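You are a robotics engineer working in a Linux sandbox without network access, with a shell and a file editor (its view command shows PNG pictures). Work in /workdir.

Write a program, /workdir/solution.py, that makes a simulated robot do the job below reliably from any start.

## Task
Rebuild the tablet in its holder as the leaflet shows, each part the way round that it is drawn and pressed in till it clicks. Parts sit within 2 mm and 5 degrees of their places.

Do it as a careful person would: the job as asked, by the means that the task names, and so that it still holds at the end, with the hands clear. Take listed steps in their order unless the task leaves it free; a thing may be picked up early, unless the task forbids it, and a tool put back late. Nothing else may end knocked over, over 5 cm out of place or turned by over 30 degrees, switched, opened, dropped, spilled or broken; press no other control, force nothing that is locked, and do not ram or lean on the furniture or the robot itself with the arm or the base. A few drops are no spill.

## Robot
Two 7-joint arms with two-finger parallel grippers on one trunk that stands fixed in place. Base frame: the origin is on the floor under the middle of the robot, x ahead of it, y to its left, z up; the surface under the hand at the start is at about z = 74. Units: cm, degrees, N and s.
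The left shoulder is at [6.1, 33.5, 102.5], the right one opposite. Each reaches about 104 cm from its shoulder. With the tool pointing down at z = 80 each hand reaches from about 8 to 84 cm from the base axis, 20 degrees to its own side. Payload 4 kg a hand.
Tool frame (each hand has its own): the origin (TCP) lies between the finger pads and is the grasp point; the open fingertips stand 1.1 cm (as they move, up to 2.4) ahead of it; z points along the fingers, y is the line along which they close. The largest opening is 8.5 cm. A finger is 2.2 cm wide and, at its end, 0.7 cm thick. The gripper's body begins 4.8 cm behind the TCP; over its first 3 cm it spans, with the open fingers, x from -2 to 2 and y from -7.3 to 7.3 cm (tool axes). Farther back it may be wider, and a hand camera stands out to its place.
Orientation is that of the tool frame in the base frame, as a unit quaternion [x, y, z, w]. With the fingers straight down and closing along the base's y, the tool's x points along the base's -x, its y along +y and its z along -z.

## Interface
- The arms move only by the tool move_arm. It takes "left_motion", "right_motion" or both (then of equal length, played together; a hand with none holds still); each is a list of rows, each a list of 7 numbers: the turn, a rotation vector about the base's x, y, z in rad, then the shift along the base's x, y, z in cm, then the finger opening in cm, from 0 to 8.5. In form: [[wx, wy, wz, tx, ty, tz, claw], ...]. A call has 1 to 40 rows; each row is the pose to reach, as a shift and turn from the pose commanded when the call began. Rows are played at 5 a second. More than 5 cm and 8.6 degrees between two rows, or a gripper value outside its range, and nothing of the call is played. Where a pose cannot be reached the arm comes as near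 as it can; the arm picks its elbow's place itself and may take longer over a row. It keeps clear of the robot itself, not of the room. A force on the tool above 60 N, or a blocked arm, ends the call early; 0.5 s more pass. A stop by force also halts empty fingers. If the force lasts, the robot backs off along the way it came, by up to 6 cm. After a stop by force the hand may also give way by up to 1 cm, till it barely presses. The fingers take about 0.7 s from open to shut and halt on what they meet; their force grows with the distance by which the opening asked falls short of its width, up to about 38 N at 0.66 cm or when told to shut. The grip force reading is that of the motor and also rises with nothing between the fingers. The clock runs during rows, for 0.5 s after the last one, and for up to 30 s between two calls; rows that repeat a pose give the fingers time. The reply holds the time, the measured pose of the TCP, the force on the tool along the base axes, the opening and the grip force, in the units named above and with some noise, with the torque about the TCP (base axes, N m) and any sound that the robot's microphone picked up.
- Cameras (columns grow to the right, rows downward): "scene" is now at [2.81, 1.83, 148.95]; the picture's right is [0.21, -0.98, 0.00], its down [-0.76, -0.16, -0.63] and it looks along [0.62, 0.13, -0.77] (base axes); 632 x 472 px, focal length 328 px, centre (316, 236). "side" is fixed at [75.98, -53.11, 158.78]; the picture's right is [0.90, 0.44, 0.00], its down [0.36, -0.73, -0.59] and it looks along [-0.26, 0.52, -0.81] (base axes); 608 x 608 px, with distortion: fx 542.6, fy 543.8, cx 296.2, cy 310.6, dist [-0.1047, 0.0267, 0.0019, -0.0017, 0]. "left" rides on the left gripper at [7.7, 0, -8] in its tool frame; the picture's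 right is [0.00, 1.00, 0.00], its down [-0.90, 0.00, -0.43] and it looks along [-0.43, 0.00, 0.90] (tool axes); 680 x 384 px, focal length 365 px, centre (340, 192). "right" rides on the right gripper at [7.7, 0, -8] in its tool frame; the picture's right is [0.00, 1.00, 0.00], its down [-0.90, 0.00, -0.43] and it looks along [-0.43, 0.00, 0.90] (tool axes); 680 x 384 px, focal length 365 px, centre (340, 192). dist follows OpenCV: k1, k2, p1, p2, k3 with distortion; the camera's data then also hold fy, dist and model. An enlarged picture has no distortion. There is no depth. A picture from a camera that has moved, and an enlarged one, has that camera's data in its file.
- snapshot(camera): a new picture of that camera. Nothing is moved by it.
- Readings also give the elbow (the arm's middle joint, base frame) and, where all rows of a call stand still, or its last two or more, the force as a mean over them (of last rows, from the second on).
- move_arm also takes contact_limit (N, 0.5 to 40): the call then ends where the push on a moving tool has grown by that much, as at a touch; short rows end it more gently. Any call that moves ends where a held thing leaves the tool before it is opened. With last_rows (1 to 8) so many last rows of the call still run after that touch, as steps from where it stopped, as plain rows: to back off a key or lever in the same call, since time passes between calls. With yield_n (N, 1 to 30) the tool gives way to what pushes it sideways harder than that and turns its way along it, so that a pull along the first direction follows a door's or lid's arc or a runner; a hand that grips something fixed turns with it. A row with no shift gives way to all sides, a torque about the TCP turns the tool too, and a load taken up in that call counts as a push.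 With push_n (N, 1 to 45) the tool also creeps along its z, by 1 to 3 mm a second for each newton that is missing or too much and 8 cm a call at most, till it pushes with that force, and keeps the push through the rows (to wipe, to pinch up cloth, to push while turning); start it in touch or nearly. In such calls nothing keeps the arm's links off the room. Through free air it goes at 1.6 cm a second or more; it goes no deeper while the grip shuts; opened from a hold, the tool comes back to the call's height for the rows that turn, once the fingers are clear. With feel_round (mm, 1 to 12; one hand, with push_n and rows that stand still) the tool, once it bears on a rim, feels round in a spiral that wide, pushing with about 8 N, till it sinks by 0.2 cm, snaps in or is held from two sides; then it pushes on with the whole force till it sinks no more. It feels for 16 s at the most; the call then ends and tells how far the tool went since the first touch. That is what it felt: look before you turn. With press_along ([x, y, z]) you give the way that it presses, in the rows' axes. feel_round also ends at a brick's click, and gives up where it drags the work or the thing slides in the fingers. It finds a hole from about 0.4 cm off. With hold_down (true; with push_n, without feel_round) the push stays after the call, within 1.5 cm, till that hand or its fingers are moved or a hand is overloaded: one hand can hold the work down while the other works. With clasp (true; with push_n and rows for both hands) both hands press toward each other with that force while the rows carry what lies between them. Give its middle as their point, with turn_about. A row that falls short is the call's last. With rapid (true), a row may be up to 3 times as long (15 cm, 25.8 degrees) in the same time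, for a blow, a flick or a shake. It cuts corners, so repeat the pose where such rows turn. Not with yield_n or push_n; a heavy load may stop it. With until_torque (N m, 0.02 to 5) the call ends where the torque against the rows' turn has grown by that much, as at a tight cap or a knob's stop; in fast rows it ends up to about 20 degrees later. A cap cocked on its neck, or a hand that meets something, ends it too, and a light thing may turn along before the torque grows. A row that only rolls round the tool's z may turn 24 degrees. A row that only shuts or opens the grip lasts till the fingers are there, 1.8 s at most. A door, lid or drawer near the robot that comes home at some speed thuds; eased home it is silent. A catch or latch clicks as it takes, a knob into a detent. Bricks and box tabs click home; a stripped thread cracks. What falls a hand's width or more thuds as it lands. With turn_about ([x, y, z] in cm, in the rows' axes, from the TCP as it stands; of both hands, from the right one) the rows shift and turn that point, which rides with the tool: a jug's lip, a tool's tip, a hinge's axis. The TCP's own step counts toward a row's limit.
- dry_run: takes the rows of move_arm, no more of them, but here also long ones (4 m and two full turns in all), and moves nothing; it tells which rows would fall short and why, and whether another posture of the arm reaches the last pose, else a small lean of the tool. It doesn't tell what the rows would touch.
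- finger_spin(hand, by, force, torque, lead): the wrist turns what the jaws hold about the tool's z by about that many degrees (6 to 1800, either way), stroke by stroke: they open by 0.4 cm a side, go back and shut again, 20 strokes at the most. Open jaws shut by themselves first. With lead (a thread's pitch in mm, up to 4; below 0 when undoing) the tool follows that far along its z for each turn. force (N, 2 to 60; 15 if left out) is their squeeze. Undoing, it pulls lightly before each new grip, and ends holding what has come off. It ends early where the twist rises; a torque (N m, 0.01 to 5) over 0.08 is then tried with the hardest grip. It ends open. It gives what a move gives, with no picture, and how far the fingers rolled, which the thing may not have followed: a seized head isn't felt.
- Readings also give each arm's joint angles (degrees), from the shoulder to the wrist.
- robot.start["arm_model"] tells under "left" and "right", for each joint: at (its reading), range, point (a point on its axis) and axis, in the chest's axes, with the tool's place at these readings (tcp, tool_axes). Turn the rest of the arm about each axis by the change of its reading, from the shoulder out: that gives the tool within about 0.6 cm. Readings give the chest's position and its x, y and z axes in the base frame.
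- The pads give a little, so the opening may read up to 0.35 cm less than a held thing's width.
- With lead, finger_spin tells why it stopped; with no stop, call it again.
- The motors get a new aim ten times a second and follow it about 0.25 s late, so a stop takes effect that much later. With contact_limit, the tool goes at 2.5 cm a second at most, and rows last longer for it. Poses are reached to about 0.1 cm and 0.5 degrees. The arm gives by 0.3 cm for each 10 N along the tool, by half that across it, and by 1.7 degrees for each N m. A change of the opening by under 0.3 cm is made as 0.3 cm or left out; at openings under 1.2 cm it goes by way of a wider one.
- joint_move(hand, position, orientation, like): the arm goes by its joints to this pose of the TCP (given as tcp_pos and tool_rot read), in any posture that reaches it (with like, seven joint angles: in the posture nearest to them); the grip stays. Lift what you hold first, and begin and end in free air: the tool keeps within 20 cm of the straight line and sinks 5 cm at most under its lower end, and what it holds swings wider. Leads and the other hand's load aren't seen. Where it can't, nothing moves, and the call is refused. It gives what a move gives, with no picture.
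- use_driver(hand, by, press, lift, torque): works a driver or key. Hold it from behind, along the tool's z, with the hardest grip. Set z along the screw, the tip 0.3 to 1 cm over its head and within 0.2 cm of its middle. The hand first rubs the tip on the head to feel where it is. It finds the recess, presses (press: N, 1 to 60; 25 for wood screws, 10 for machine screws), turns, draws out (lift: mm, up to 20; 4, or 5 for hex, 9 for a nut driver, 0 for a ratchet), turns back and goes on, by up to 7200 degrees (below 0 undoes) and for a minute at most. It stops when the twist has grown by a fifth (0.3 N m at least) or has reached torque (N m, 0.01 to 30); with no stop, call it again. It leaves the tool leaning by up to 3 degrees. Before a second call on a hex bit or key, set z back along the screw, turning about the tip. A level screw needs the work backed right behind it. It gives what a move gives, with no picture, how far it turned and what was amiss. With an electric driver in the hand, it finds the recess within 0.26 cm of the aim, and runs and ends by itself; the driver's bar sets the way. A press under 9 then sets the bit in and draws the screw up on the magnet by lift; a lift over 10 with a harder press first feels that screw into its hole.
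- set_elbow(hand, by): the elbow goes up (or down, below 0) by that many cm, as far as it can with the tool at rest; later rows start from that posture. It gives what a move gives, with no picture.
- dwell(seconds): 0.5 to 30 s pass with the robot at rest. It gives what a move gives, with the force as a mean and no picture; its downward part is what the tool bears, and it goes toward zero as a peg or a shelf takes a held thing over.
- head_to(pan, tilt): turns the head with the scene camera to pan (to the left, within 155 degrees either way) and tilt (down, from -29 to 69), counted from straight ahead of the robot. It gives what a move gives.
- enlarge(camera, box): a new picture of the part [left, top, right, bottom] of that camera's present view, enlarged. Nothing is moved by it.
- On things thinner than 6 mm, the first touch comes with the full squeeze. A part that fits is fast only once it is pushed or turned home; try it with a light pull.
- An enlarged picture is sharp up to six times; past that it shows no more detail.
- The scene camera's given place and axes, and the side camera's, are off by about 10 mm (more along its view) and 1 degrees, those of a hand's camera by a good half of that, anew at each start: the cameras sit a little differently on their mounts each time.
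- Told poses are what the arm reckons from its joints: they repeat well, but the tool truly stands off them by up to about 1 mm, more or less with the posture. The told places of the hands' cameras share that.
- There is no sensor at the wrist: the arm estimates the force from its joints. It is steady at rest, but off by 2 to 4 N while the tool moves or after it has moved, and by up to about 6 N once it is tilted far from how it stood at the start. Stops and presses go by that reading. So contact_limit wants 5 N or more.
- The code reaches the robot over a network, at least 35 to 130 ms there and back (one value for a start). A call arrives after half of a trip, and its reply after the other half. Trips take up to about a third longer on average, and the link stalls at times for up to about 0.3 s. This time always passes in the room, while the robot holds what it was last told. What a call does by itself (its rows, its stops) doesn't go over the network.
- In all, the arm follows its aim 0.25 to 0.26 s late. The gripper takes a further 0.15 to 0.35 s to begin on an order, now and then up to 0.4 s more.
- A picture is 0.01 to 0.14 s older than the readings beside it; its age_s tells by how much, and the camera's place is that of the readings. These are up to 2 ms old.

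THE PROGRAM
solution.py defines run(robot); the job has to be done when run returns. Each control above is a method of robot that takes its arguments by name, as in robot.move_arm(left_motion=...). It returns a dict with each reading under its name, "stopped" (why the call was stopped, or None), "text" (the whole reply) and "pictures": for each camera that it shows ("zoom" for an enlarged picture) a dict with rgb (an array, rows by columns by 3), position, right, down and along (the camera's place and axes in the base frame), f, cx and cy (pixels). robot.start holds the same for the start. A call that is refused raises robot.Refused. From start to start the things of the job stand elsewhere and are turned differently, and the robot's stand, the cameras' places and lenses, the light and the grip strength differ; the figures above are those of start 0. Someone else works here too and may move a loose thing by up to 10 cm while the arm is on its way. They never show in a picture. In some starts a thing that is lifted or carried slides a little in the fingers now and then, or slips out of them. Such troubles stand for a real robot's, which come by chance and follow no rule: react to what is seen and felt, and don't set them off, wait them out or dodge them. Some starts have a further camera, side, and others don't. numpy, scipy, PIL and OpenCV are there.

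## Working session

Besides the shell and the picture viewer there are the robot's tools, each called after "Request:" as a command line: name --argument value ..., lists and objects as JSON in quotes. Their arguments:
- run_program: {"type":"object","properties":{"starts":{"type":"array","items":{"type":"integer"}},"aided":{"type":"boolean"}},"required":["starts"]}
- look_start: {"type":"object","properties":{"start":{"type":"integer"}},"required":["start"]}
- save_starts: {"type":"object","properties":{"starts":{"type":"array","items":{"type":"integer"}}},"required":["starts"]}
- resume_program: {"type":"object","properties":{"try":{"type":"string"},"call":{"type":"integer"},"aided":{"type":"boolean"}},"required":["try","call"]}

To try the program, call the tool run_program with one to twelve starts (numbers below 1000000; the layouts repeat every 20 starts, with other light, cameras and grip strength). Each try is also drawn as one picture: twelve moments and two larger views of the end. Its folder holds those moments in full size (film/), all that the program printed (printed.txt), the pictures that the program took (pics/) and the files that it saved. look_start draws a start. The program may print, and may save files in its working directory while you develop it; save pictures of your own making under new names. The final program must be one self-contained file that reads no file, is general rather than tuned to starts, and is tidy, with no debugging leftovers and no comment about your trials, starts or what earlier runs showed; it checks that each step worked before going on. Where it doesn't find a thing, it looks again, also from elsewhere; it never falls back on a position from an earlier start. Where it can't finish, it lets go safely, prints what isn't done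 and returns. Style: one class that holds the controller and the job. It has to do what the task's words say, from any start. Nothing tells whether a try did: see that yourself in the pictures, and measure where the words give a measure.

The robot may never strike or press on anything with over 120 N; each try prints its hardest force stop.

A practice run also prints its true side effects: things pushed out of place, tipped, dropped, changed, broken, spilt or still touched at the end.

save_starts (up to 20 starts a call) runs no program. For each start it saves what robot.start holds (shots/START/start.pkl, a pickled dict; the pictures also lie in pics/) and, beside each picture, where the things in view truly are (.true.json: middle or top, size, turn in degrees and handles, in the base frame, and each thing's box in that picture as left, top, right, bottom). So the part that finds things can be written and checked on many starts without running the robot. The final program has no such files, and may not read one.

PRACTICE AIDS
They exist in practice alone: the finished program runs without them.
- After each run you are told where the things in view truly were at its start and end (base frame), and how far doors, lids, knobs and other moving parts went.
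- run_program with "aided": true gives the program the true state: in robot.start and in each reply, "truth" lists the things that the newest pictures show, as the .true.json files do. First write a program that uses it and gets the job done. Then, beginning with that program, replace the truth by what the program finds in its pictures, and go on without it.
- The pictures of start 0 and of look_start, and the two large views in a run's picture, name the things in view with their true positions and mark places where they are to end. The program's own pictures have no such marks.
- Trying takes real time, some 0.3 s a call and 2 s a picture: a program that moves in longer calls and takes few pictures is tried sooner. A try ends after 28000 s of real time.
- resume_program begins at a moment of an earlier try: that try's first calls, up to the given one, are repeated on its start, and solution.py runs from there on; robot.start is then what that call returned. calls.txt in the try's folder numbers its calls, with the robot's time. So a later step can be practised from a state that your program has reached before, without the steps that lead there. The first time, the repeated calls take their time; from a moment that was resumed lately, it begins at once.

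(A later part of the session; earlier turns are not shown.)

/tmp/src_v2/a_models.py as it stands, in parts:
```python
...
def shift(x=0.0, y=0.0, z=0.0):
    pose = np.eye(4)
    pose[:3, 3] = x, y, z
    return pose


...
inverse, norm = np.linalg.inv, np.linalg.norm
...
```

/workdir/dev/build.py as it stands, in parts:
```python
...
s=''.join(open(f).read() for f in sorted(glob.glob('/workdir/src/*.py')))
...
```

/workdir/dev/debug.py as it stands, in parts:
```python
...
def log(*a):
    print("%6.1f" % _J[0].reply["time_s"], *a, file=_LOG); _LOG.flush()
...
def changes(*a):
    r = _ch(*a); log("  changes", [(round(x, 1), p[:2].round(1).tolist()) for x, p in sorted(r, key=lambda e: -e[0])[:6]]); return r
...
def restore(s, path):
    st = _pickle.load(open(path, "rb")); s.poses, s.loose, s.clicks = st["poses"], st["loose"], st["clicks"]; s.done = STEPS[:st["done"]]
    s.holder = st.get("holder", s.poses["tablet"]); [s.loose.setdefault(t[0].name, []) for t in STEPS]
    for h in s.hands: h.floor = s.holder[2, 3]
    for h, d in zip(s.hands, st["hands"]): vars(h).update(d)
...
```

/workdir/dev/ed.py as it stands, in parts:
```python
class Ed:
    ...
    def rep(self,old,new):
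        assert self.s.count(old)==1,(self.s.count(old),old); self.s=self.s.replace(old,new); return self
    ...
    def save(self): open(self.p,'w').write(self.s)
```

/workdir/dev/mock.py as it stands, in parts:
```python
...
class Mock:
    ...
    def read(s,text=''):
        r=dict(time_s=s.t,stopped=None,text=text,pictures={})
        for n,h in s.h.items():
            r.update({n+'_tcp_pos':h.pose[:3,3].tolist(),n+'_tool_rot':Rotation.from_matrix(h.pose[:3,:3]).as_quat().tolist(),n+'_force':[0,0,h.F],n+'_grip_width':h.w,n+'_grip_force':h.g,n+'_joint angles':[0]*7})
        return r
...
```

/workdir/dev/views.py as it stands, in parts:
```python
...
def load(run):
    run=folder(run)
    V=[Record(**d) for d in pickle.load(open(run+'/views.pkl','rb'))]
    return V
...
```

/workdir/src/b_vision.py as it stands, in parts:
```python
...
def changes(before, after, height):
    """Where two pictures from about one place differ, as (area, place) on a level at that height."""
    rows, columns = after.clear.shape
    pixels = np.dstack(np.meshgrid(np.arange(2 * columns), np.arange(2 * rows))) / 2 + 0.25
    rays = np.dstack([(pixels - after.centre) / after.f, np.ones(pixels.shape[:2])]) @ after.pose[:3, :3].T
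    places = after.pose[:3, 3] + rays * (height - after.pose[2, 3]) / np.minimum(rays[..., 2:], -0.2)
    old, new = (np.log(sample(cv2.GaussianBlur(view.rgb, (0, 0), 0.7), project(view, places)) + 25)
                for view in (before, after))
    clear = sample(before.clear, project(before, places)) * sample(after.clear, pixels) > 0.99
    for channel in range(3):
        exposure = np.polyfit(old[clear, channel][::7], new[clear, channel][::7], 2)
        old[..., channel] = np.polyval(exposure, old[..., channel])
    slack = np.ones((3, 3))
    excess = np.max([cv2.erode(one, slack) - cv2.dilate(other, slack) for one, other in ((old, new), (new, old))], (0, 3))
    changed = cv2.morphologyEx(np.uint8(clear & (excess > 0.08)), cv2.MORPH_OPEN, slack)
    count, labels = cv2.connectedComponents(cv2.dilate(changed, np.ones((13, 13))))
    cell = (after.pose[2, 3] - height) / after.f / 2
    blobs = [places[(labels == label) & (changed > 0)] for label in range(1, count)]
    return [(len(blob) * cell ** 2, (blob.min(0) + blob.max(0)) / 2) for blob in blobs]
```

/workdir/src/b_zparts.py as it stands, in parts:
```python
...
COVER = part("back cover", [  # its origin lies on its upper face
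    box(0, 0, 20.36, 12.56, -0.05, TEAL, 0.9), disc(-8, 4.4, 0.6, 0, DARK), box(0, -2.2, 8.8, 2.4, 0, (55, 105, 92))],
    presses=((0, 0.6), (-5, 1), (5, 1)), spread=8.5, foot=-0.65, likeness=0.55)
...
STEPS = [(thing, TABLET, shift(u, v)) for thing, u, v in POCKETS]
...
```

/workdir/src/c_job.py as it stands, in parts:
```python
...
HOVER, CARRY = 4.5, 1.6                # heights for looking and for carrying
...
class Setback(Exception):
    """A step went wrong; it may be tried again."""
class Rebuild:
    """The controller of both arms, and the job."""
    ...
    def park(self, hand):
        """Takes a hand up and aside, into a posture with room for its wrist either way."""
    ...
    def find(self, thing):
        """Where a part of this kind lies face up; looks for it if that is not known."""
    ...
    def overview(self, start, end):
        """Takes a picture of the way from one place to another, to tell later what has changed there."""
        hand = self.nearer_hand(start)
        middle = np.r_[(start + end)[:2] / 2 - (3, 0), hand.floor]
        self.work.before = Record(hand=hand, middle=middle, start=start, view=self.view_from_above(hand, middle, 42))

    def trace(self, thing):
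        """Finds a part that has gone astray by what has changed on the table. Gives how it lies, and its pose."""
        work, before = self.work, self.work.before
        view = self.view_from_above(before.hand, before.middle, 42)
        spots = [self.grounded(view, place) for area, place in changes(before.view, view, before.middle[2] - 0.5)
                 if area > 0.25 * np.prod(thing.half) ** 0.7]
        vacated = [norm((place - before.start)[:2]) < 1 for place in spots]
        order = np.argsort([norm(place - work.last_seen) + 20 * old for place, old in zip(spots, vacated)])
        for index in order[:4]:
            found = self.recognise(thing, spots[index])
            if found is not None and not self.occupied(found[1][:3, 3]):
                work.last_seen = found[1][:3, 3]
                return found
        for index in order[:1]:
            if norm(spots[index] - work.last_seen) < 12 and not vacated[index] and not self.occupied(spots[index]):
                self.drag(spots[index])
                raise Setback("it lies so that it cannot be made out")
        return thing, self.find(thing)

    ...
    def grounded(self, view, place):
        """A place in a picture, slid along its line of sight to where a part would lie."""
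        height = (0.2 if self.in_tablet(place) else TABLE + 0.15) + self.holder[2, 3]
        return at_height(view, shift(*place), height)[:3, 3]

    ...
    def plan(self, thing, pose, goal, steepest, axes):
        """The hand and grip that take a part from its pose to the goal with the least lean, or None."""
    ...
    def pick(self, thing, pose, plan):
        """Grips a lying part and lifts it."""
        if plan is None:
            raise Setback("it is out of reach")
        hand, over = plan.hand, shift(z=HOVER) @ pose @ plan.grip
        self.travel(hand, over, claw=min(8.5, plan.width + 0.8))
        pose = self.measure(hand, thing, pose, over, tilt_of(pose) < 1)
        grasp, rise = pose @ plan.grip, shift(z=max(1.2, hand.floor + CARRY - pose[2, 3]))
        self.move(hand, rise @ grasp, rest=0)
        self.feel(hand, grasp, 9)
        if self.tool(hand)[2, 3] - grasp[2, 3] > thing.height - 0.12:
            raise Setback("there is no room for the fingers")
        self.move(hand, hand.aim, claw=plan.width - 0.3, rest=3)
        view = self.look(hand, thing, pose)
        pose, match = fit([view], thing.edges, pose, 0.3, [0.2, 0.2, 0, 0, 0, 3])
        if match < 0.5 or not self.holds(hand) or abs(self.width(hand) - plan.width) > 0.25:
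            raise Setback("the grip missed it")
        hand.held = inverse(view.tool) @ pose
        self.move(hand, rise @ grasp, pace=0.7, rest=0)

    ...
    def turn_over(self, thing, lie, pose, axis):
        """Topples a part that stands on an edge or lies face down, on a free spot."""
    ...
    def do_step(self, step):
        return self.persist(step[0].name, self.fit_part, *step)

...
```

```bash
cd /workdir && cat dev/debug.py dev/mock.py dev/build.py dev/sum.py dev/resume.sh dev/views.py dev/lg.sh dev/tr.py
```

```text
# ======== development hooks ========
import time as _time, pickle as _pickle
np.set_printoptions(precision=2, suppress=True, linewidth=220)
_LOG = open("log.txt", "w"); _VIEWS = []; _J = [None]
def log(*a):
    print("%6.1f" % _J[0].reply["time_s"], *a, file=_LOG); _LOG.flush()
def _v(p): return to_vector(p).round(2)
def _wrap(name, after):
    orig = getattr(Rebuild, name)
    def f(self, *a, **k):
        try: r = orig(self, *a, **k)
        except Setback as e:
            if name in ("play", "fit_part", "prepare"): log("  !!", name, e)
            if name == "play": _play(self, None, *a, **k)
            raise
        try: after(self, r, *a, **k)
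        except Exception as e: log('  hook', name, repr(e))
        return r
    setattr(Rebuild, name, f)
_init = Rebuild.__init__
def _i(self, robot): _init(self, robot); _J[0] = self
Rebuild.__init__ = _i
_fit = fit
def fit(views, edges, pose, reach, spread):
    r = _fit(views, edges, pose, reach, spread)
    if edges is COVER.edges: log('   coverfit', _v(r[0]), '%.2f' % r[1])
    for v in views[-1:]:
        if getattr(v, "best", (0, 0, -1))[2] < r[1] or len(views) > 1: v.best = (edges, r[0], r[1], pose)
    return r
def _look(self, v, hand, thing=None, pose=None, margin=0):
    import inspect
    v.tag = "%d %s %s %s" % (len(_VIEWS), inspect.stack()[2].function, hand.name[0], thing.name if thing else ""); v.t = self.reply["time_s"]
    _VIEWS.append(v); v.truth = list(_TRUTH)
    if thing is not None and thing.name == "back cover": log("   truth", [(t["centre"], t["yaw"], t["tilt"]) for t in _TRUTH if t["name"] == "back cover"])
    if VERBOSE > 1: log("      mount", _v(inverse(v.tool) @ v.told))
    for o in _VIEWS[-40:-39]: o.rgb = o.rgb.astype(np.uint8); o.clear = o.clear.astype(np.uint8)
_wrap("look", _look)
def _play(self, r, hand, rows, **k):
    t = self.reply["text"]; extra = [l for l in t.split("\n") if not l.startswith(("left", "right", "time", "chest", "head", "stops so far", "stopped in"))]
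    if extra: log("   text:", [e[:200] for e in extra])
    if VERBOSE:
        import inspect
        fn = [s.function for s in inspect.stack()[2:6] if s.function not in ("f", "move", "travel")][:1]
        log("     ", fn, hand.name[0], "err", self.tool(hand)[:3, 3] - hand.aim[:3, 3], "F", self.force(hand), "w", self.width(hand), self.reply[hand.name + "_grip_force"], "q", np.round(self.reply[hand.name + "_joint angles"]).astype(int))
VERBOSE = 1
_wrap("play", _play)
_wrap("find_tablet", lambda s, r: log("tablet", _v(s.poses["tablet"])))
_wrap("calibrate", lambda s, r, h: log("eye", h.name, _v(h.eye), "tablet", _v(s.poses["tablet"])))
_se = Rebuild.solve_eye
def _solve(hand, sightings, tablet, floor=None):
    r = _se(hand, sightings, tablet, floor)
    if len(sightings) >= 5 or floor: log("  solve", _v(hand.eye), _v(r), floor)
    if floor:
        for t, s in sightings: log("      res", _v(inverse(r) @ t @ hand.eye @ s))
    return r
Rebuild.solve_eye = staticmethod(_solve)
_wrap("survey", lambda s, r, p, things: log("survey", p, {t.name: [(_v(q)[[0, 1, 2, 5]]).tolist() for q in s.loose[t.name]] for t in things}))
_wrap("plan", lambda s, r, t, p, g, *a: log("PLAN", t.name, r and (r.hand.name, "cost %.1f" % r.cost, "w", r.width, "post", s.posture(r.hand, g @ r.grip)[0][3:])))
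_wrap("measure", lambda s, r, h, t, p, o, level=1: log("  measured", _v(r), "z-floor %.2f" % (r[2, 3] - h.floor), "match %.2f" % _VIEWS[-1].best[2]))
_wrap("pick", lambda s, r, t, p, plan: log("  held", _v(plan.grip @ plan.hand.held), "match %.2f" % _VIEWS[-1].best[2], "w", s.width(plan.hand)))
_lah = Rebuild.look_at_held
def _lah2(s, h, t):
    old = h.held
    try: _lah(s, h, t)
    finally: log("  slid", _v(inverse(old) @ h.held), "match %.2f" % getattr(_VIEWS[-1], "best", (0, 0, -1))[2], "w", s.width(h))
Rebuild.look_at_held = _lah2
_rf = Rebuild.refresh
def _rf2(s, h, b, *a):
    old = s.poses[b.name]; r = _rf(s, h, b, *a)
    log("  refresh", h.name[0], b.name, _v(inverse(old) @ r)[[0, 1, 2, 5]], "holder", _v(inverse(s.holder) @ r)[[0, 1, 5]] if b is TABLET else "", "match %.2f" % _VIEWS[-1].best[2]); return r
Rebuild.refresh = _rf2
_wrap("misfit", lambda s, r, *a: log("  CHECK", _v(inverse(r[1]) @ r[0])[[0, 1, 2, 5]], "match %.2f" % _VIEWS[-1].best[2]))
_wrap("draw", lambda s, r, *a: log("  DRAW"))
_wrap("prepare", lambda s, r: None)
_wrap("press", lambda s, r, *a: log("  PRESS clicks", s.clicks, "of", len(s.done) + 1))
_wrap("free_spot", lambda s, r, *a: log("  RELAY", _v(inverse(s.poses["tablet"]) @ r)))
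_wrap("fit_part", lambda s, r, *a: None)
for _n in ("pinch_cover", "carry_cover", "lay_cover"): _wrap(_n, lambda s, r, *a, _n=_n: log("  done", _n, [(h.name, _v(h.held)) for h in s.hands if h.held is not None]))
def _truth(name): return [(t["centre"], t["yaw"], t["tilt"]) for t in _TRUTH if name.split()[-1] in t["name"] and name.split()[0] in t["name"]]
def _kind(t, lie): return "UP" if lie is t else "EDGE" if lie.height > t.height else "DOWN"
_ch = changes
def changes(*a):
    r = _ch(*a); log("  changes", [(round(x, 1), p[:2].round(1).tolist()) for x, p in sorted(r, key=lambda e: -e[0])[:6]]); return r
_wrap("recognise", lambda s, r, t, p: log("  RECOGNISE", p, r and (_kind(t, r[0]), _v(r[1])), "truth", _truth(t.name)))
_wrap("drag", lambda s, r, p: log("  DRAG", p))
_wrap("tip_out", lambda s, r, h, t, p, lean: log("  TIPPED", lean))
_ds = Rebuild.do_step
def _state(s): return dict(poses=s.poses, loose=s.loose, done=len(s.done), clicks=s.clicks, holder=s.holder, hands=[dict(floor=h.floor, eye=h.eye, aim=h.aim, claw=h.claw, parked=h.parked) for h in s.hands])
def _ds2(s, step):
    log("STEP", len(s.done), step[0].name, "call", _CALLS[0]); _pickle.dump(_state(s), open("state%02d.pkl" % len(s.done), "wb"))
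    if not _ds(s, step): log("GAVE UP", step[0].name); print("GAVE UP", step[0].name); s.clicks = len(s.done) + 1; s.poses[step[0].name] = s.poses[step[1].name] @ step[2]
    return True
Rebuild.do_step = _ds2
def restore(s, path):
    st = _pickle.load(open(path, "rb")); s.poses, s.loose, s.clicks = st["poses"], st["loose"], st["clicks"]; s.done = STEPS[:st["done"]]
    s.holder = st.get("holder", s.poses["tablet"]); [s.loose.setdefault(t[0].name, []) for t in STEPS]
    for h in s.hands: h.floor = s.holder[2, 3]
    for h, d in zip(s.hands, st["hands"]): vars(h).update(d)
_CALLS = [0]
class _Counted:
    def __init__(self, r): self._r = r; self.start = r.start; self.Refused = r.Refused
    def __getattr__(self, n):
        f = getattr(self._r, n)
        def g(**k):
            _CALLS[0] += 1; r = f(**k)
            if "truth" in r and r.get("pictures"): _TRUTH[:] = r["truth"]["things"] if isinstance(r["truth"], dict) else r["truth"]
            return r
        return g
_TRUTH = []
def main(robot): Rebuild(robot).run()
def run(robot):
    t0 = _time.time()
    try: main(_Counted(robot))
    except Exception as e:
        import traceback; log('!! CRASH', traceback.format_exc()); print('CRASH', repr(e))
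    finally:
        log("real", _time.time() - t0, "cpu", _time.process_time(), "views", len(_VIEWS))
        out = []
        for v in _VIEWS:
            d = dict(vars(v)); d.pop("rgb8", None); d["rgb"] = cv2.imencode(".jpg", v.rgb.astype(np.uint8), [1, 97, cv2.IMWRITE_JPEG_SAMPLING_FACTOR, cv2.IMWRITE_JPEG_SAMPLING_FACTOR_444])[1]; d["clear"] = cv2.imencode(".png", v.clear.astype(np.uint8))[1]
            out.append(d)
        _pickle.dump(out, open("views.pkl", "wb"))
# kinematic mock for smoke tests. usage: mock.py START [fault words: slip=N move=N off=N]
import sys,os,json,glob,time
os.makedirs('/tmp/mock%s'%sys.argv[1],exist_ok=True); os.chdir('/tmp/mock%s'%sys.argv[1])
exec(compile(open('/workdir/solution.py').read(),'solution.py','exec'))
F=dict(a.split('=') for a in sys.argv[2:])
NAMES={'antenna module':'antenna','tablet battery':'battery'}
KINDS={s[0].name:s[0] for s in STEPS}
TAB={0:(60,12),9:(70,12),13:(70,7),15:(65,-3)}
class Mock:
    class Refused(Exception): pass
    def __init__(s,n):
        seen={}
        for f in glob.glob('/workdir/shots/%d/pics/*.true.json'%n):
            d=json.load(open(f)); d=d['things'] if isinstance(d,dict) else d
            for t in d: seen[(t['name'],tuple(t['centre']))]=t
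        s.parts=[]
        for t in seen.values():
            k=KINDS[NAMES.get(t['name'],t['name'])]
            s.parts.append(Record(kind=k,pose=shift(*t['centre'][:2],77.25 if k is COVER else 75.51)@turn(z=t['yaw']),seated=False))
        bats=[p for p in s.parts if p.kind is BATTERY]
        s.parts.append(Record(kind=PLATE,pose=shift(*(bats[0].pose[:3,3]+bats[1].pose[:3,3])/2)@turn(z=yaw_of(bats[0].pose))@shift(0,-8.3),seated=False))
        s.tab=shift(*TAB[n],75.96)@turn(z=-90)
        s.h={n:Record(aim=shift(45,12*k,105)@DOWN,pose=shift(45,12*k,105)@DOWN,w=8.5,held=None,F=0,g=0) for n,k in(('left',1),('right',-1))}
        s.t=0; s.start=s.read(); s.picks=0
    def read(s,text=''):
        r=dict(time_s=s.t,stopped=None,text=text,pictures={})
        for n,h in s.h.items():
            r.update({n+'_tcp_pos':h.pose[:3,3].tolist(),n+'_tool_rot':Rotation.from_matrix(h.pose[:3,:3]).as_quat().tolist(),n+'_force':[0,0,h.F],n+'_grip_width':h.w,n+'_grip_force':h.g,n+'_joint angles':[0]*7})
        return r
    def dwell(s,seconds): return s.read()
    def joint_move(s,hand,position,orientation,like):
        p=shift(*position); p[:3,:3]=Rotation.from_quat(orientation).as_matrix(); s.h[hand].aim=s.h[hand].pose=p; return s.read()
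    def seat(s,p):
        c=[(s.tab@(STEPS[0][2] if b is BOARD else STEPS[-3][2] if b is COVER else np.eye(4))@q) for k,b,q in STEPS if k is p.kind]
        return min(c,key=lambda q:norm(q[:3,3]-p.pose[:3,3]))
    def drop(s,p,flip=False):
        if tilt_of(p.pose)>100 or flip:
            p.up=getattr(p,'up',None) or p.kind; p.kind=lies_of(p.up)[int(F.get('lie',1))] if p.kind is p.up else p.up
        elif tilt_of(p.pose)>45 and hasattr(p,'up'): p.kind=p.up
        if p.kind is not getattr(p,'up',p.kind) or tilt_of(p.pose)>45: p.pose=levelled(p.pose,74.01); return
        q=s.seat(p); d=norm(q[:2,3]-p.pose[:2,3])
        p.pose=levelled(p.pose,q[2,3]+0.1 if d<3 else 74.01-p.kind.foot)
        if p.kind is COVER and d<4: p.pose=q@shift(0.2,-0.3,0.1)
    def move_arm(s,left_motion=None,right_motion=None,**o):
        text=''
        for n,m in(('left',left_motion),('right',right_motion)):
            if not m: continue
            h=s.h[n]; base=h.aim; assert len(m)<=40
            for r in m:
                s.t+=.2; p=base.copy(); p[:3,:3]=Rotation.from_rotvec(r[:3]).as_matrix()@base[:3,:3]; p[:3,3]+=r[3:6]
                d=to_vector(inverse(h.aim)@p); assert norm(d[:3])<=5 and norm(d[3:])<=8.6 and 0<=r[6]<=8.5,(d,r)
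                st=Rebuild.stretch(Record(shoulder=SHOULDER*[1,1 if n=='left' else -1,1]),p)
                if st>73.6: text='short'; print('SHORT',n,st)
                old=h.pose; h.aim=p; ground,on=74.0,None; pt=carry_points(p,(0,0,2.3))
                if abs(carry_points(inverse(s.tab),pt)[:2]/[10.2,6.3]).max()<1: ground=75.96
                for q in s.parts:
                    if h.held is None and q.kind is getattr(q,'up',q.kind) and (h.w<0.6 or h.w<2*q.kind.half[0]-1.5 and abs(p[:3,1]@q.pose[:3,0])>.9 and q.kind.spread) and p[2,2]<-.75 and abs(carry_points(inverse(q.pose),pt)[:2]/(q.kind.half+.3)).max()<1 and q.pose[2,3]+q.kind.height>ground: ground,on=q.pose[2,3]+q.kind.height,q
                pen=max(0,ground-lowest(p,h.w)); h.pose=shift(z=pen)@p; was=h.F; h.F=pen*11
                if on and not on.seated and 0<h.F<8 and was>2: on.pose=levelled(levelled(h.pose@DOWN)@inverse(levelled(old@DOWN))@on.pose,on.pose[2,3])
                if on and not on.seated and h.F>15 and norm(s.seat(on)[:2,3]-on.pose[:2,3])<.3: on.seated=True; on.pose=s.seat(on); text+='heard: snap\n'
                if h.held is None:
                    for q in s.parts:
                        l=carry_points(inverse(q.pose),pt)
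                        if q.kind is COVER: w=.65; near=r[6]==0 and norm(l-[0,-4.3,-.3])<1.5 and p[2,2]>-.9
                        else: w=1.2 if q.kind is MOTOR else 2*abs((inverse(q.pose)@p)[:2,1])@q.kind.half; near=norm(l[:2])<1.2 and abs(l[2])<.6
                        if near and r[6]<w<h.w and not q.seated:
                            h.held=q; h.w=w; h.g=18; s.picks+=1; h.rel=inverse(h.pose)@q.pose; h.rows=0
                            if q.kind is COVER: h.rel=inverse(shift(*NEAR_EDGE)@SIDEWAYS@shift(0,THICKNESS/2,1.9-tip(THICKNESS)))
                if h.held is None: h.w=r[6]
                else:
                    h.held.pose=h.pose@h.rel; h.rows+=1
                    if F.get('off')==str(s.picks) and r[6]>h.w: h.held.pose=h.held.pose@shift(.5,.3)@turn(z=8)
                    if r[6]>h.w or F.get('slip')==str(s.picks) and h.rows==int(F.get('row',14)): s.drop(h.held,'lie' in F and r[6]<h.w); h.held=None; h.w=r[6]; h.g=0
        s.t+=.5; return s.read(text)
    def snapshot(s,camera): return dict(text='',pictures={camera:s.render(camera,[0,0,680,384])})
    def enlarge(s,camera,box): return dict(text='',pictures={'zoom':s.render(camera,box)})
    def render(s,n,b):
        cam=np.eye(4); cam[:3,:3]=np.array([[0,1,0],[-.9023,0,-.431],[-.431,0,.9023]]).T; cam[:3,3]=7.6,0,-8; cam=s.h[n].pose@cam
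        k=680/(b[2]-b[0]); v=Record(pose=cam@shift(.1,-.2,.3),f=365*k,centre=(np.array([340,192])-b[:2])*k)
        im=np.full((768,1360,3),(60,85,140),np.uint8)
        def paint(pose,shapes):
            for q in shapes:
                o=outline(q,.2)[0]; pts=np.vstack([np.c_[o,np.full(len(o),z)] for z in (q.top,q.top if q.foot is None else q.foot)])
                if q.corner==0: pts=np.array([[*(q.middle+q.half*(a,c)),q.top] for a in(-1,1) for c in(-1,1)])
                for pp,c in ((pts,.7),(pts[pts[:,2]==q.top],1)):
                    px=project(v,carry_points(pose,pp))*2-.5
                    if abs(px).max()<2e4: cv2.fillConvexPoly(im,cv2.convexHull((px*16).astype(np.int32)),[c*x for x in q.colour],cv2.LINE_8,4)
        paint(s.tab,TABLET.shapes+SCREWS)
        for p in sorted(s.parts,key=lambda p:p.pose[2,3]): paint(p.pose,p.kind.shapes)
        im=cv2.GaussianBlur(cv2.resize(im,(680,384),interpolation=cv2.INTER_AREA),(0,0),.6)
        return dict(rgb=im,position=cam[:3,3],right=cam[:3,0],down=cam[:3,1],along=cam[:3,2],f=v.f,cx=v.centre[0],cy=v.centre[1])
m=Mock(int(sys.argv[1])); 'last' in F and STEPS.__setitem__(slice(int(F['last']),-3),[]); run(m); print('seated',sum(p.seated for p in m.parts),'of',len(m.parts),'t',m.t)
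import glob,sys
s=''.join(open(f).read() for f in sorted(glob.glob('/workdir/src/*.py')))
if 'final' not in sys.argv: s+=open('/workdir/dev/debug.py').read()
for f in sys.argv[1:]:
    if f.endswith('.py'): s+=open(f).read()
open('/workdir/solution.py','w').write(s); compile(s,'solution.py','exec')
# usage: sum.py RUN  -> short digest of each start of a run
import sys,glob,re
for d in sorted(glob.glob('/workdir/runs/%03d_*'%int(sys.argv[1]))):
    try: L=open(d+'/log.txt').read().split('\n')
    except OSError: print(d,'no log'); continue
    print('==',d.split('/')[-1], [l.strip() for l in L if ' real ' in l]); step=''; row=[]
    for l in L:
        if ' STEP ' in l: step=' '.join(l.split()[2:-2])
        if '!!' in l or 'DRAW' in l or 'GAVE' in l or ('text:' in l and 'snap' not in l and 'stops so far' not in l): print('  ',step,'|',' '.join(l.split())[:170])
        if ' slid ' in l:
            v=[float(x) for x in re.search(r'\[(.*?)\]',l)[1].split()]
            if max(map(abs,v[:3]))>0.05 or abs(v[5])>1.5: print('  ',step,'|',' '.join(l.split()))
        if ' CHECK ' in l:
            v=[float(x) for x in re.search(r'\[(.*?)\]',l)[1].split()]; row.append('%d/%.1f'%(round(100*(v[0]**2+v[1]**2)**.5),abs(v[3])))
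        if ' STEP ' in l: row.append('|')
    print('  ',' '.join(row))
#!/bin/bash
# usage: resume.sh RUNNO STEP [LASTSTEP]  -> builds solution.py that restores the state and prints the call number
n=${1%%:*}; st=${1#*:}; d=$(ls -d /workdir/runs/$(printf %03d $n)_*start$st)
cat > /tmp/p_resume.py <<EOF

def main(robot):
    j = Rebuild(robot); restore(j, "$d/state$(printf %02d $2).pkl")
    j.poses.setdefault("main board", j.poses["tablet"] @ STEPS[0][2])
    for step in STEPS[$2:${3:-17}]:
        j.do_step(step); j.done.append(step)
    for hand in j.hands: j.park(hand)
EOF
python3 /workdir/dev/build.py /tmp/p_resume.py; grep "STEP $2 " $d/log.txt; basename $d
# usage: views.py RUN COLS SCALE  index|a-b|word ...
exec(open('/workdir/dev/lib.py').read())
def folder(run):
    if run=='-': return sorted(glob.glob('/workdir/runs/*'))[-1]
    n,_,st=run.partition(':')
    return glob.glob('/workdir/runs/%03d_*%s'%(int(n),'start'+st if st else ''))[0]
def load(run):
    run=folder(run)
    V=[Record(**d) for d in pickle.load(open(run+'/views.pkl','rb'))]
    return V
def unpack(v):
    if v.rgb.ndim<3: v.rgb=cv2.imdecode(v.rgb,1).astype(np.float32); v.clear=cv2.imdecode(v.clear,0).astype(np.float32)
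    return v
if __name__=='__main__':
    V=load(sys.argv[1]); cols=int(sys.argv[2]); k=float(sys.argv[3]); sel=[]
    for a in sys.argv[4:]:
        if a.isdigit(): sel.append(V[int(a)])
        elif a[0].isdigit(): i,j=map(int,a.split('-')); sel+=V[i:j+1]
        else: sel+=[v for v in V if all(w in v.tag for w in a.split('+'))]
    ims=[]
    for v in sel:
        unpack(v); im=cv2.resize(v.rgb.astype(np.uint8),None,fx=k,fy=k,interpolation=cv2.INTER_AREA if k<1 else cv2.INTER_CUBIC)
        cs,_=cv2.findContours(cv2.resize(v.clear,im.shape[1::-1]).astype(np.uint8),cv2.RETR_LIST,cv2.CHAIN_APPROX_SIMPLE); cv2.drawContours(im,cs,-1,(0,160,0),1)
        if hasattr(v,'best'): overlay(v,v.best[0],v.best[1],k,im=im)
        cv2.putText(im,v.tag+(' %.2f'%v.best[2] if hasattr(v,'best') else ''),(3,14),0,0.45,(255,255,0),1); ims.append(im)
    tile(ims,cols)
#!/bin/bash
# usage: lg.sh RUN:START T0 T1 [width]
n=${1%%:*}; st=${1#*:}; awk -v a=$2 -v b=$3 '$1>=a && $1<=b' /workdir/runs/$(printf %03d $n)_*start$st/log.txt | sed -E "s/np.float64//g; s/ +/ /g; s/\['([a-z_]+)'\]/\1/; s/\[ /[/g; s/ \]/]/g" | cut -c1-${4:-105}
# usage: tr.py RUN:START word T0 T1 -> views with the truth of a thing
exec(open('/workdir/dev/views.py').read().split("if __name__")[0])
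for v in load(sys.argv[1]):
    if float(sys.argv[3])<=v.t<=float(sys.argv[4]): print(v.tag,v.t,'%.2f'%v.best[2] if hasattr(v,'best') else '',[(t['centre'],t['yaw'],t['tilt']) for t in v.truth if sys.argv[2] in t['name']])
```

```bash
cd /workdir && cat dev/ed.py && python3 - <<'E'
exec(open('dev/ed.py').read())
e=Ed('dev/debug.py')
e.rep("    for o in _VIEWS[-40:-39]: o.rgb = o.rgb.astype(np.uint8); o.clear = o.clear.astype(np.uint8)",
"    for o in _VIEWS[-40:-39]: _VIEWS[-40] = Record(**{**vars(o), 'rgb': o.rgb.astype(np.uint8), 'clear': o.clear.astype(np.uint8)})")
e.save()
e=Ed('src/b_vision.py')
e.rep("exposure = np.polyfit(old[clear, channel][::7], new[clear, channel][::7], 2)","exposure = np.polyfit(*(np.float64(image[clear, channel][::7]) for image in (old, new)), 2)")
e.save()
E
python3 dev/build.py && python3 dev/mock.py 0 slip=3 row=10 lie=1 last=4 2>&1 | tail -20; grep -v "err \[" /tmp/mock0/log.txt | sed -n '/STEP 2/,/STEP 3/p' | cut -c1-170 | head -60
```

```text
class Ed:
    def __init__(self,p): self.p=p; self.s=open(p).read()
    def rep(self,old,new):
        assert self.s.count(old)==1,(self.s.count(old),old); self.s=self.s.replace(old,new); return self
    def between(self,a,b,new):
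        i=self.s.index(a); j=self.s.index(b,i); self.s=self.s[:i]+new+self.s[j:]; return self
    def save(self): open(self.p,'w').write(self.s)
small shield: it slipped out of the fingers
small shield: it does not lie where it should
small shield: it does not lie where it should
small shield: it had to be drawn clear
small shield: it does not lie where it should
small shield: it does not lie where it should
small shield: it had to be drawn clear
small shield: it does not lie where it should
small shield: it does not lie where it should
small shield: it had to be drawn clear
small shield: it does not lie where it should
small shield: it does not lie where it should
small shield: it had to be drawn clear
small shield: it does not lie where it should
GAVE UP small shield
The tablet is rebuilt.
seated 6 of 17 t 768.0000000000261
 121.7 STEP 2 small shield call 114
 124.2    text: ['']
 124.2 PLAN small shield ('right', 'cost 9.3', 'w', np.float64(2.0), 'post', array([  6.  ,  -0.01,   0.  , -90.08]))
 127.3    text: ['']
 128.4    text: ['']
 129.5    text: ['']
 129.5   measured [ 59.78 -22.29  75.54  -0.    -0.   -92.14] z-floor -0.42 match 1.00
 130.2    text: ['']
 132.1    text: ['']
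 133.4    text: ['']
 134.5    text: ['']
 134.5   held [-0.01  0.01  0.    0.   -0.   -0.01] match 1.00 w 2.0053960348935265
 138.0    text: ['']
 138.0   slid [ 0. -0.  0.  0.  0. -0.] match 1.00 w 1.7
 138.0   !! fit_part it slipped out of the fingers
 139.3    text: ['']
 140.6    text: ['']
 143.9    text: ['']
 143.9   changes [(np.float64(6.3), [59.7, -22.4]), (np.float64(5.3), [60.7, -16.4]), (np.float64(0.3), [59.4, -11.2])]
 145.8    text: ['']
 145.8   RECOGNISE [ 59.11 -11.32  74.16] ('UP', array([ 59.51, -10.79,  75.81,  -0.  ,  -0.  , -90.79])) truth []
 146.9    text: ['']
 146.9   RECOGNISE [ 60.5  -16.72  74.16] ('DOWN', array([ 60.55, -16.71,  74.44,  -0.  ,  -0.  , -91.8 ])) truth []
 148.2    text: ['']
 149.3    text: ['']
 149.3   measured [ 60.54 -16.69  74.07  -1.29   5.24 -91.59] z-floor -1.89 match 0.92
 151.8    text: ['']
 151.8   RELAY [ -4.   -16.    -1.95   0.     0.     0.  ]
 151.8 PLAN small shield ('right', 'cost 2.4', 'w', np.float64(2.0), 'post', array([ 0., -0.,  0., 25.]))
 155.1    text: ['']
 156.6    text: ['']
 158.1    text: ['']
 158.1   measured [ 60.52 -16.69  74.03  -0.7   -2.33 -91.72] z-floor -1.93 match 0.91
 158.8    text: ['']
 161.7    text: ['']
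 163.0    text: ['']
 164.7    text: ['']
 164.7   held [ 0.01 -0.   -0.09 -0.    0.    0.72] match 0.92 w 2.001731037627892
 169.0    text: ['']
 169.0   slid [ 0.    0.   -0.   -0.    0.    0.07] match 1.00 w 2.001731037627892
 171.1    text: ['']
 172.6    text: ['']
 173.9    text: ['']
 175.2    text: ['']
 181.5    text: ['']
 183.0    text: ['']
 183.0   !! fit_part it does not lie where it should
 184.3    text: ['']
 185.6    text: ['']
 188.5    text: ['']
 188.5   changes [(np.float64(6.3), [59.7, -22.4]), (np.float64(4.1), [44.7, 15.4]), (np.float64(0.3), [59.4, -11.2])]
 191.8    text: ['']
 191.8   RECOGNISE [43.97 16.11 74.16] ('DOWN', array([44.01, 16.06, 74.48,  0.  ,  0.  , 23.98])) truth []
 193.1    text: ['']
 194.2    text: ['']
 194.2   measured [43.98 16.02 74.06  2.3   4.48 24.67] z-floor -1.90 match 0.95
 195.7    text: ['']
 195.7   RELAY [  4.   -12.    -1.95   0.     0.     0.  ]
 195.7 PLAN small shield ('left', 'cost 0.6', 'w', np.float64(2.2), 'post', array([  0.,   0.,   0., 115.]))
 198.4    text: ['']
```

```bash
cd /workdir && cat dev/lib.py && mkdir -p runs/999_start0 && cp /tmp/mock0/views.pkl /tmp/mock0/log.txt runs/999_start0/ && python3 - <<'E'
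exec(open('/workdir/dev/views.py').read().split("if __name__")[0])
for v in load('999:0'):
    if 170<=v.t<=184: print(v.tag,v.t,'%.2f'%v.best[2] if hasattr(v,'best') else '')
E
```

```text
import pickle, json, glob, time, sys, os
src=''.join(open(f).read() for f in sorted(glob.glob('/workdir/src/[ab]_*.py')))
exec(compile(src,'src','exec'))
np.set_printoptions(precision=3,suppress=True,linewidth=200)
def mkview(p,c=np.zeros(6),hide=True):
    R=np.array([p['right'],p['down'],p['along']],float).T; u,_,vt=np.linalg.svd(R)
    T=np.eye(4); T[:3,:3]=u@vt; T[:3,3]=p['position']; T=T@from_vector(np.r_[c[:3],np.degrees(c[3:])])
    clear=np.zeros(p['rgb'].shape[:2],np.float32); clear[3:-3,3:-3]=1
    if hide and p['f']<370: clear[240:,:245]=0; clear[240:,435:]=0
    return Record(rgb=p['rgb'].astype(np.float32),pose=T,f=p['f'],centre=np.array([p['cx'],p['cy']]),clear=clear)
def overlay(view,edges,pose,k=1,col=(255,0,255),im=None):
    if im is None: im=cv2.resize(np.clip(view.rgb,0,255).astype(np.uint8),None,fx=k,fy=k,interpolation=cv2.INTER_CUBIC)
    rays=edges[:,:3]-carry_points(inverse(pose),view.pose[:3,3]); facing=-np.sum(rays*edges[:,3:6],1)/norm(rays,axis=1)
    for p in project(view,carry_points(pose,edges[(edges[:,6]==0)|(facing>0.2),:3])):
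        cv2.circle(im,(int((p[0]*k-.5)*16),int((p[1]*k-.5)*16)),12,col,-1,cv2.LINE_AA,4)
    return im
def tile(ims,cols,f='/workdir/dev/a.png'):
    ims=list(ims)
    while len(ims)%cols: ims.append(ims[0]*0)
    cv2.imwrite(f,np.vstack([np.hstack(ims[i:i+cols]) for i in range(0,len(ims),cols)])[...,::-1])
cL=np.load('/workdir/dev/cam0_left.npy'); cR=np.load('/workdir/dev/cam0_right.npy')
54 sight r small shield 182.99999999999858 0.00
55 sight r small shield 182.99999999999858 0.00
```

```bash
cd /workdir && python3 dev/views.py 999:0 2 0.7 52-55
```

```text
(no output)
```

View /workdir/dev/a.png

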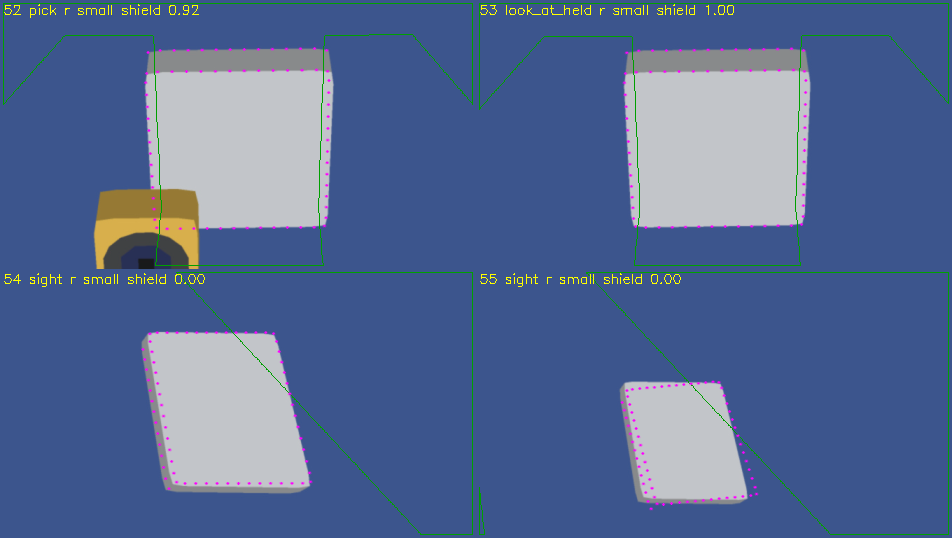

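```bash
cd /workdir && python3 - <<'E'
exec(open('dev/ed.py').read())
e=Ed('src/c_job.py')
e.rep("""        hand, over = plan.hand, shift(z=HOVER) @ pose @ plan.grip
""","""        hand, over = plan.hand, shift(z=HOVER) @ pose @ plan.grip
        if over[2, 2] > -0.7:
            over = shift(z=2.5) @ pose @ plan.grip @ shift(z=-HOVER)
""")
e.rep("""        spots = [self.grounded(view, place) for area, place in changes(before.view, view, before.middle[2] - 0.5)
                 if area > 0.25 * np.prod(thing.half) ** 0.7]
        vacated = [norm((place - before.start)[:2]) < 1 for place in spots]
        order = np.argsort([norm(place - work.last_seen) + 20 * old for place, old in zip(spots, vacated)])
""","""        blobs = [(area / np.prod(2 * thing.half), self.grounded(view, place))
                 for area, place in changes(before.view, view, before.middle[2] - 0.5)]
        shares, spots = [[blob[k] for blob in blobs if blob[0] > 0.04] for k in (0, 1)]
        vacated = [norm((place - before.start)[:2]) < 1 for place in spots]
        order = np.argsort([norm(place - work.last_seen) + 20 * old + 40 * max(0, 0.5 - share)
                            for place, old, share in zip(spots, vacated, shares)])
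""")
e.save()
e=Ed('dev/debug.py')
e.rep("""if not l.startswith(("left", "right", "time", "chest", "head", "stops so far", "stopped in"))]""","""if l and not l.startswith(("left", "right", "time", "chest", "head", "stops so far", "stopped in"))]""")
e.rep("[(round(x, 1), p","[(round(float(x), 1), p")
e.save()
E
python3 dev/build.py && python3 dev/mock.py 0 slip=3 row=10 lie=1 last=4 2>&1 | tail -20; grep -v "err \[" /tmp/mock0/log.txt | sed -n '/STEP 2/,/STEP 3/p' | cut -c1-170 | head -60
```

```text
small shield: it slipped out of the fingers
small shield: the grip missed it
small shield: the grip missed it
small shield: it had to be drawn clear
small shield: the grip missed it
small shield: the grip missed it
small shield: it had to be drawn clear
small shield: the grip missed it
small shield: the grip missed it
small shield: it had to be drawn clear
small shield: the grip missed it
small shield: the grip missed it
small shield: it had to be drawn clear
small shield: the grip missed it
GAVE UP small shield
The tablet is rebuilt.
seated 6 of 17 t 829.1000000000363
 121.7 STEP 2 small shield call 114
 124.2 PLAN small shield ('right', 'cost 9.3', 'w', np.float64(2.0), 'post', array([  6.  ,  -0.01,   0.  , -90.08]))
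 129.5   measured [ 59.78 -22.29  75.54  -0.    -0.   -92.14] z-floor -0.42 match 1.00
 134.5   held [-0.01  0.01  0.    0.   -0.   -0.01] match 1.00 w 2.0053960348935265
 138.0   slid [ 0. -0.  0.  0.  0. -0.] match 1.00 w 1.7
 138.0   !! fit_part it slipped out of the fingers
 143.9   changes [(6.3, [59.7, -22.4]), (5.3, [60.7, -16.4]), (0.3, [59.4, -11.2])]
 145.8   RECOGNISE [ 60.5  -16.72  74.16] ('DOWN', array([ 60.55, -16.71,  74.44,  -0.  ,  -0.  , -91.8 ])) truth []
 148.2   measured [ 60.54 -16.69  74.07  -1.29   5.24 -91.59] z-floor -1.89 match 0.92
 150.7   RELAY [ -4.   -16.    -1.95   0.     0.     0.  ]
 150.7 PLAN small shield ('right', 'cost 2.4', 'w', np.float64(2.0), 'post', array([ 0., -0.,  0., 25.]))
 157.0   measured [ 60.52 -16.69  74.03  -0.7   -2.33 -91.72] z-floor -1.93 match 0.91
 163.6   held [ 0.01 -0.   -0.09 -0.    0.    0.72] match 0.92 w 2.001731037627892
 167.9   slid [ 0.    0.   -0.   -0.    0.    0.07] match 1.00 w 2.001731037627892
 183.4   measured [43.95 16.04 74.05 -0.   -0.   24.27] z-floor -1.91 match 1.00
 188.5   !! fit_part the grip missed it
 194.2   changes [(6.3, [59.7, -22.4]), (4.1, [44.7, 15.4]), (0.3, [59.4, -11.2])]
 197.5   RECOGNISE [43.97 16.11 74.16] ('DOWN', array([44.01, 16.06, 74.48,  0.  ,  0.  , 23.98])) truth []
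 199.9   measured [43.98 16.02 74.06  2.3   4.48 24.67] z-floor -1.90 match 0.95
 201.4   RELAY [  4.   -12.    -1.95   0.     0.     0.  ]
 201.4 PLAN small shield ('left', 'cost 0.6', 'w', np.float64(2.2), 'post', array([  0.,   0.,   0., 115.]))
 207.1   measured [44.   16.03 74.03  1.66  1.17 24.46] z-floor -1.93 match 1.00
 213.7   held [ 0.    0.02 -0.08  0.   -0.    0.37] match 1.00 w 2.2070992646055942
 215.4   slid [-0.   -0.    0.    0.   -0.    0.03] match 1.00 w 2.2070992646055942
 231.4   measured [47.95  8.01 74.05 -0.   -0.   24.4 ] z-floor -1.91 match 0.99
 236.5   !! fit_part the grip missed it
 242.0   changes [(6.3, [59.7, -22.4]), (4.4, [48.6, 7.6]), (0.3, [59.4, -11.2])]
 245.3   RECOGNISE [47.97  8.08 74.16] ('DOWN', array([48.02,  8.05, 74.49,  0.  ,  0.  , 24.04])) truth []
 254.4   DRAW
 254.4   DRAG [48.02  8.05 74.89]
 254.4   !! fit_part it had to be drawn clear
 263.6   changes [(6.3, [59.7, -22.4]), (4.4, [48.6, 7.6]), (0.3, [59.4, -11.2])]
 266.9   RECOGNISE [47.97  8.08 74.16] ('DOWN', array([48.02,  8.05, 74.49,  0.  ,  0.  , 24.04])) truth []
 269.3   measured [48.01  7.98 74.05  0.    0.   24.39] z-floor -1.91 match 0.96
 270.6   RELAY [ -4.   -16.    -1.95   0.     0.     0.  ]
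 270.6 PLAN small shield ('left', 'cost 0.7', 'w', np.float64(2.0), 'post', array([ -0.,   0.,   0., 205.]))
 275.3   measured [48.01  8.   74.05 -0.    0.   24.32] z-floor -1.91 match 0.92
 281.9   held [ 0.02 -0.01 -0.01 -0.   -0.   -0.1 ] match 1.00 w 2.003540428806278
 283.6   slid [ 0.   -0.01  0.    0.    0.   -0.13] match 1.00 w 2.003540428806278
 300.8   measured [43.93 16.04 74.05 -0.   -0.   25.3 ] z-floor -1.91 match 0.99
 305.9   !! fit_part the grip missed it
 311.6   changes [(6.3, [59.7, -22.4]), (4.1, [44.7, 15.4]), (0.3, [59.4, -11.2])]
 314.9   RECOGNISE [43.93 16.12 74.16] ('DOWN', array([43.99, 16.06, 74.49,  0.  ,  0.  , 25.49])) truth []
 317.3   measured [43.98 16.01 74.05  0.    0.   25.23] z-floor -1.91 match 0.94
 318.8   RELAY [  4.   -12.    -1.95   0.     0.     0.  ]
 318.8 PLAN small shield ('left', 'cost 0.5', 'w', np.float64(2.2), 'post', array([  0.,   0.,   0., 115.]))
 324.5   measured [43.99 16.02 74.04  0.    0.   25.28] z-floor -1.92 match 1.00
 331.1   held [-0.02 -0.   -0.02 -0.   -0.   -0.2 ] match 1.00 w 2.201368383984131
 332.8   slid [-0.   -0.    0.    0.   -0.    0.03] match 1.00 w 2.201368383984131
 348.6   measured [47.95  8.06 74.05 -0.   -0.   25.18] z-floor -1.91 match 0.99
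 353.7   !! fit_part the grip missed it
 359.2   changes [(6.3, [59.7, -22.4]), (4.4, [48.6, 7.7]), (0.3, [59.4, -11.2])]
 362.5   RECOGNISE [47.94  8.11 74.16] ('DOWN', array([48.02,  8.09, 74.49,  0.  ,  0.  , 25.44])) truth []
 371.6   DRAW
 371.6   DRAG [48.02  8.09 74.89]
 371.6   !! fit_part it had to be drawn clear
 380.8   changes [(6.3, [59.7, -22.4]), (4.4, [48.6, 7.7]), (0.3, [59.4, -11.2])]
 384.1   RECOGNISE [47.94  8.11 74.16] ('DOWN', array([48.02,  8.09, 74.49,  0.  ,  0.  , 25.44])) truth []
 386.5   measured [48.    8.03 74.05  0.    0.   25.14] z-floor -1.91 match 0.93
 387.8   RELAY [ -4.   -16.    -1.95   0.     0.     0.  ]
```

```bash
cd /workdir && sed -i 's/near=norm(l\[:2\])<1.2 and abs(l\[2\])<.6/near=norm(l[:2])<1.6 and abs(l[2])<.6+1.2*(p[2,2]>-.7)/' dev/mock.py && cat > dev/p_flip.py <<'E'

_li = Rebuild.lay_in
FLIP = set(range(1, 17))
def _li2(s, thing, base, seat):
    if s.work.before is None and len(s.done) in FLIP and thing is not COVER:
        pose = s.find(thing); s.overview(pose[:3, 3], (s.poses[base.name] @ seat)[:3, 3])
        log("  FORCED FLIP"); s.turn_over(thing, thing, pose, thing.across[0]); raise Setback("flipped on purpose")
    return _li(s, thing, base, seat)
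Rebuild.lay_in = _li2
ATTEMPTS = 5
def main(robot):
    j = Rebuild(robot); restore(j, "/workdir/runs/024_start0/state00.pkl")
    for step in STEPS[:7]:
        j.do_step(step); j.done.append(step)
    for hand in j.hands: j.park(hand)
E
ls -d runs/024*; python3 dev/build.py && python3 dev/mock.py 0 slip=3 row=10 lie=1 last=4 2>&1 | tail -5; rm -r runs/999_start0; python3 dev/build.py dev/p_flip.py
```

```text
runs/024_start0
runs/024_start13
runs/024_start15
runs/024_start9
small shield: it slipped out of the fingers
small shield: it had to be turned over
The tablet is rebuilt.
seated 7 of 17 t 420.799999999989
```

Request:
resume_program --try "024_start0" --call 56 --aided true

```text
start 0: the program ran to its end; ended at 1634 s after 863 calls; force stops 0; side effects: none; picture: runs/028_start0/film.png
truly, at the start (base frame, cm): main board middle [59.0, 38.5, 75.7], turned -80.0 degrees; large camera middle [65.0, -5.4, 75.8], turned -91.0 degrees; small camera middle [59.6, -16.7, 75.8], turned -92.0 degrees; card reader middle [65.4, -22.2, 75.7], turned 5.0 degrees; vibration motor middle [53.9, -11.3, 75.7], turned -87.0 degrees; headphone socket middle [59.4, -5.5, 75.8], turned -86.0 degrees; charging board middle [54.0, -16.9, 75.7], turned -87.0 degrees; antenna module middle [65.1, -11.0, 75.7], turned 1.0 degrees; loudspeaker middle [53.8, -5.7, 75.8], turned -88.0 degrees; loudspeaker middle [54.2, -22.5, 75.8], turned -85.0 degrees; tablet battery middle [49.7, 41.8, 75.7], turned -79.0 degrees; tablet battery middle [51.3, 32.3, 75.7], turned -79.0 degrees; wide shield middle [65.2, -16.6, 75.7], turned 2.0 degrees; small shield middle [59.8, -22.3, 75.7], turned -92.0 degrees; back cover middle [82.5, -14.1, 77.0], turned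 -96.0 degrees; camera window middle [59.5, -11.1, 75.7], turned -91.0 degrees
truly, at the end (base frame, cm): main board middle [64.2, 12.9, 76.2], turned -90.0 degrees; large camera middle [64.4, 20.1, 76.3], turned 0.0 degrees; small camera middle [44.5, 12.5, 74.3], turned 29.0 degrees; card reader middle [61.9, 20.1, 76.2], turned -90.0 degrees; vibration motor middle [59.5, 20.1, 76.2], turned 132.0 degrees; headphone socket middle [59.4, -5.5, 75.8], turned -86.0 degrees; charging board middle [54.1, -16.9, 75.7], turned -87.0 degrees; antenna module middle [65.1, -11.0, 75.7], turned 1.0 degrees; loudspeaker middle [53.8, -5.7, 75.8], turned -88.0 degrees; loudspeaker middle [54.2, -22.5, 75.8], turned -85.0 degrees; tablet battery middle [49.7, 41.8, 75.7], turned -79.0 degrees; tablet battery middle [51.3, 32.3, 75.7], turned -79.0 degrees; wide shield middle [64.2, 15.5, 76.3], turned 90.0 degrees; small shield middle [64.2, 11.5, 76.3], turned -90.0 degrees; back cover middle [82.5, -14.1, 77.0], turned -96.0 degrees; camera window middle [59.5, -11.1, 75.7], turned -91.0 degrees
wide shield: flipped on purpose
wide shield: it had to be turned over
small shield: flipped on purpose
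small shield: it does not lie where it should
small shield: it had to be turned over
small shield: the left arm stopped: stopped in row 6 (left hand): the held thing left the tool; the commanded pose is now the measured one
large camera: flipped on purpose
large camera: it had to be turned over
small camera: flipped on purpose
small camera: it had to be turned over
small camera: the right arm stopped: out of reach
small camera: it had to be turned over
small camera: it had to be turned over
GAVE UP small camera
vibration motor: flipped on purpose
card reader: flipped on purpose
card reader: it had to be turned over
```

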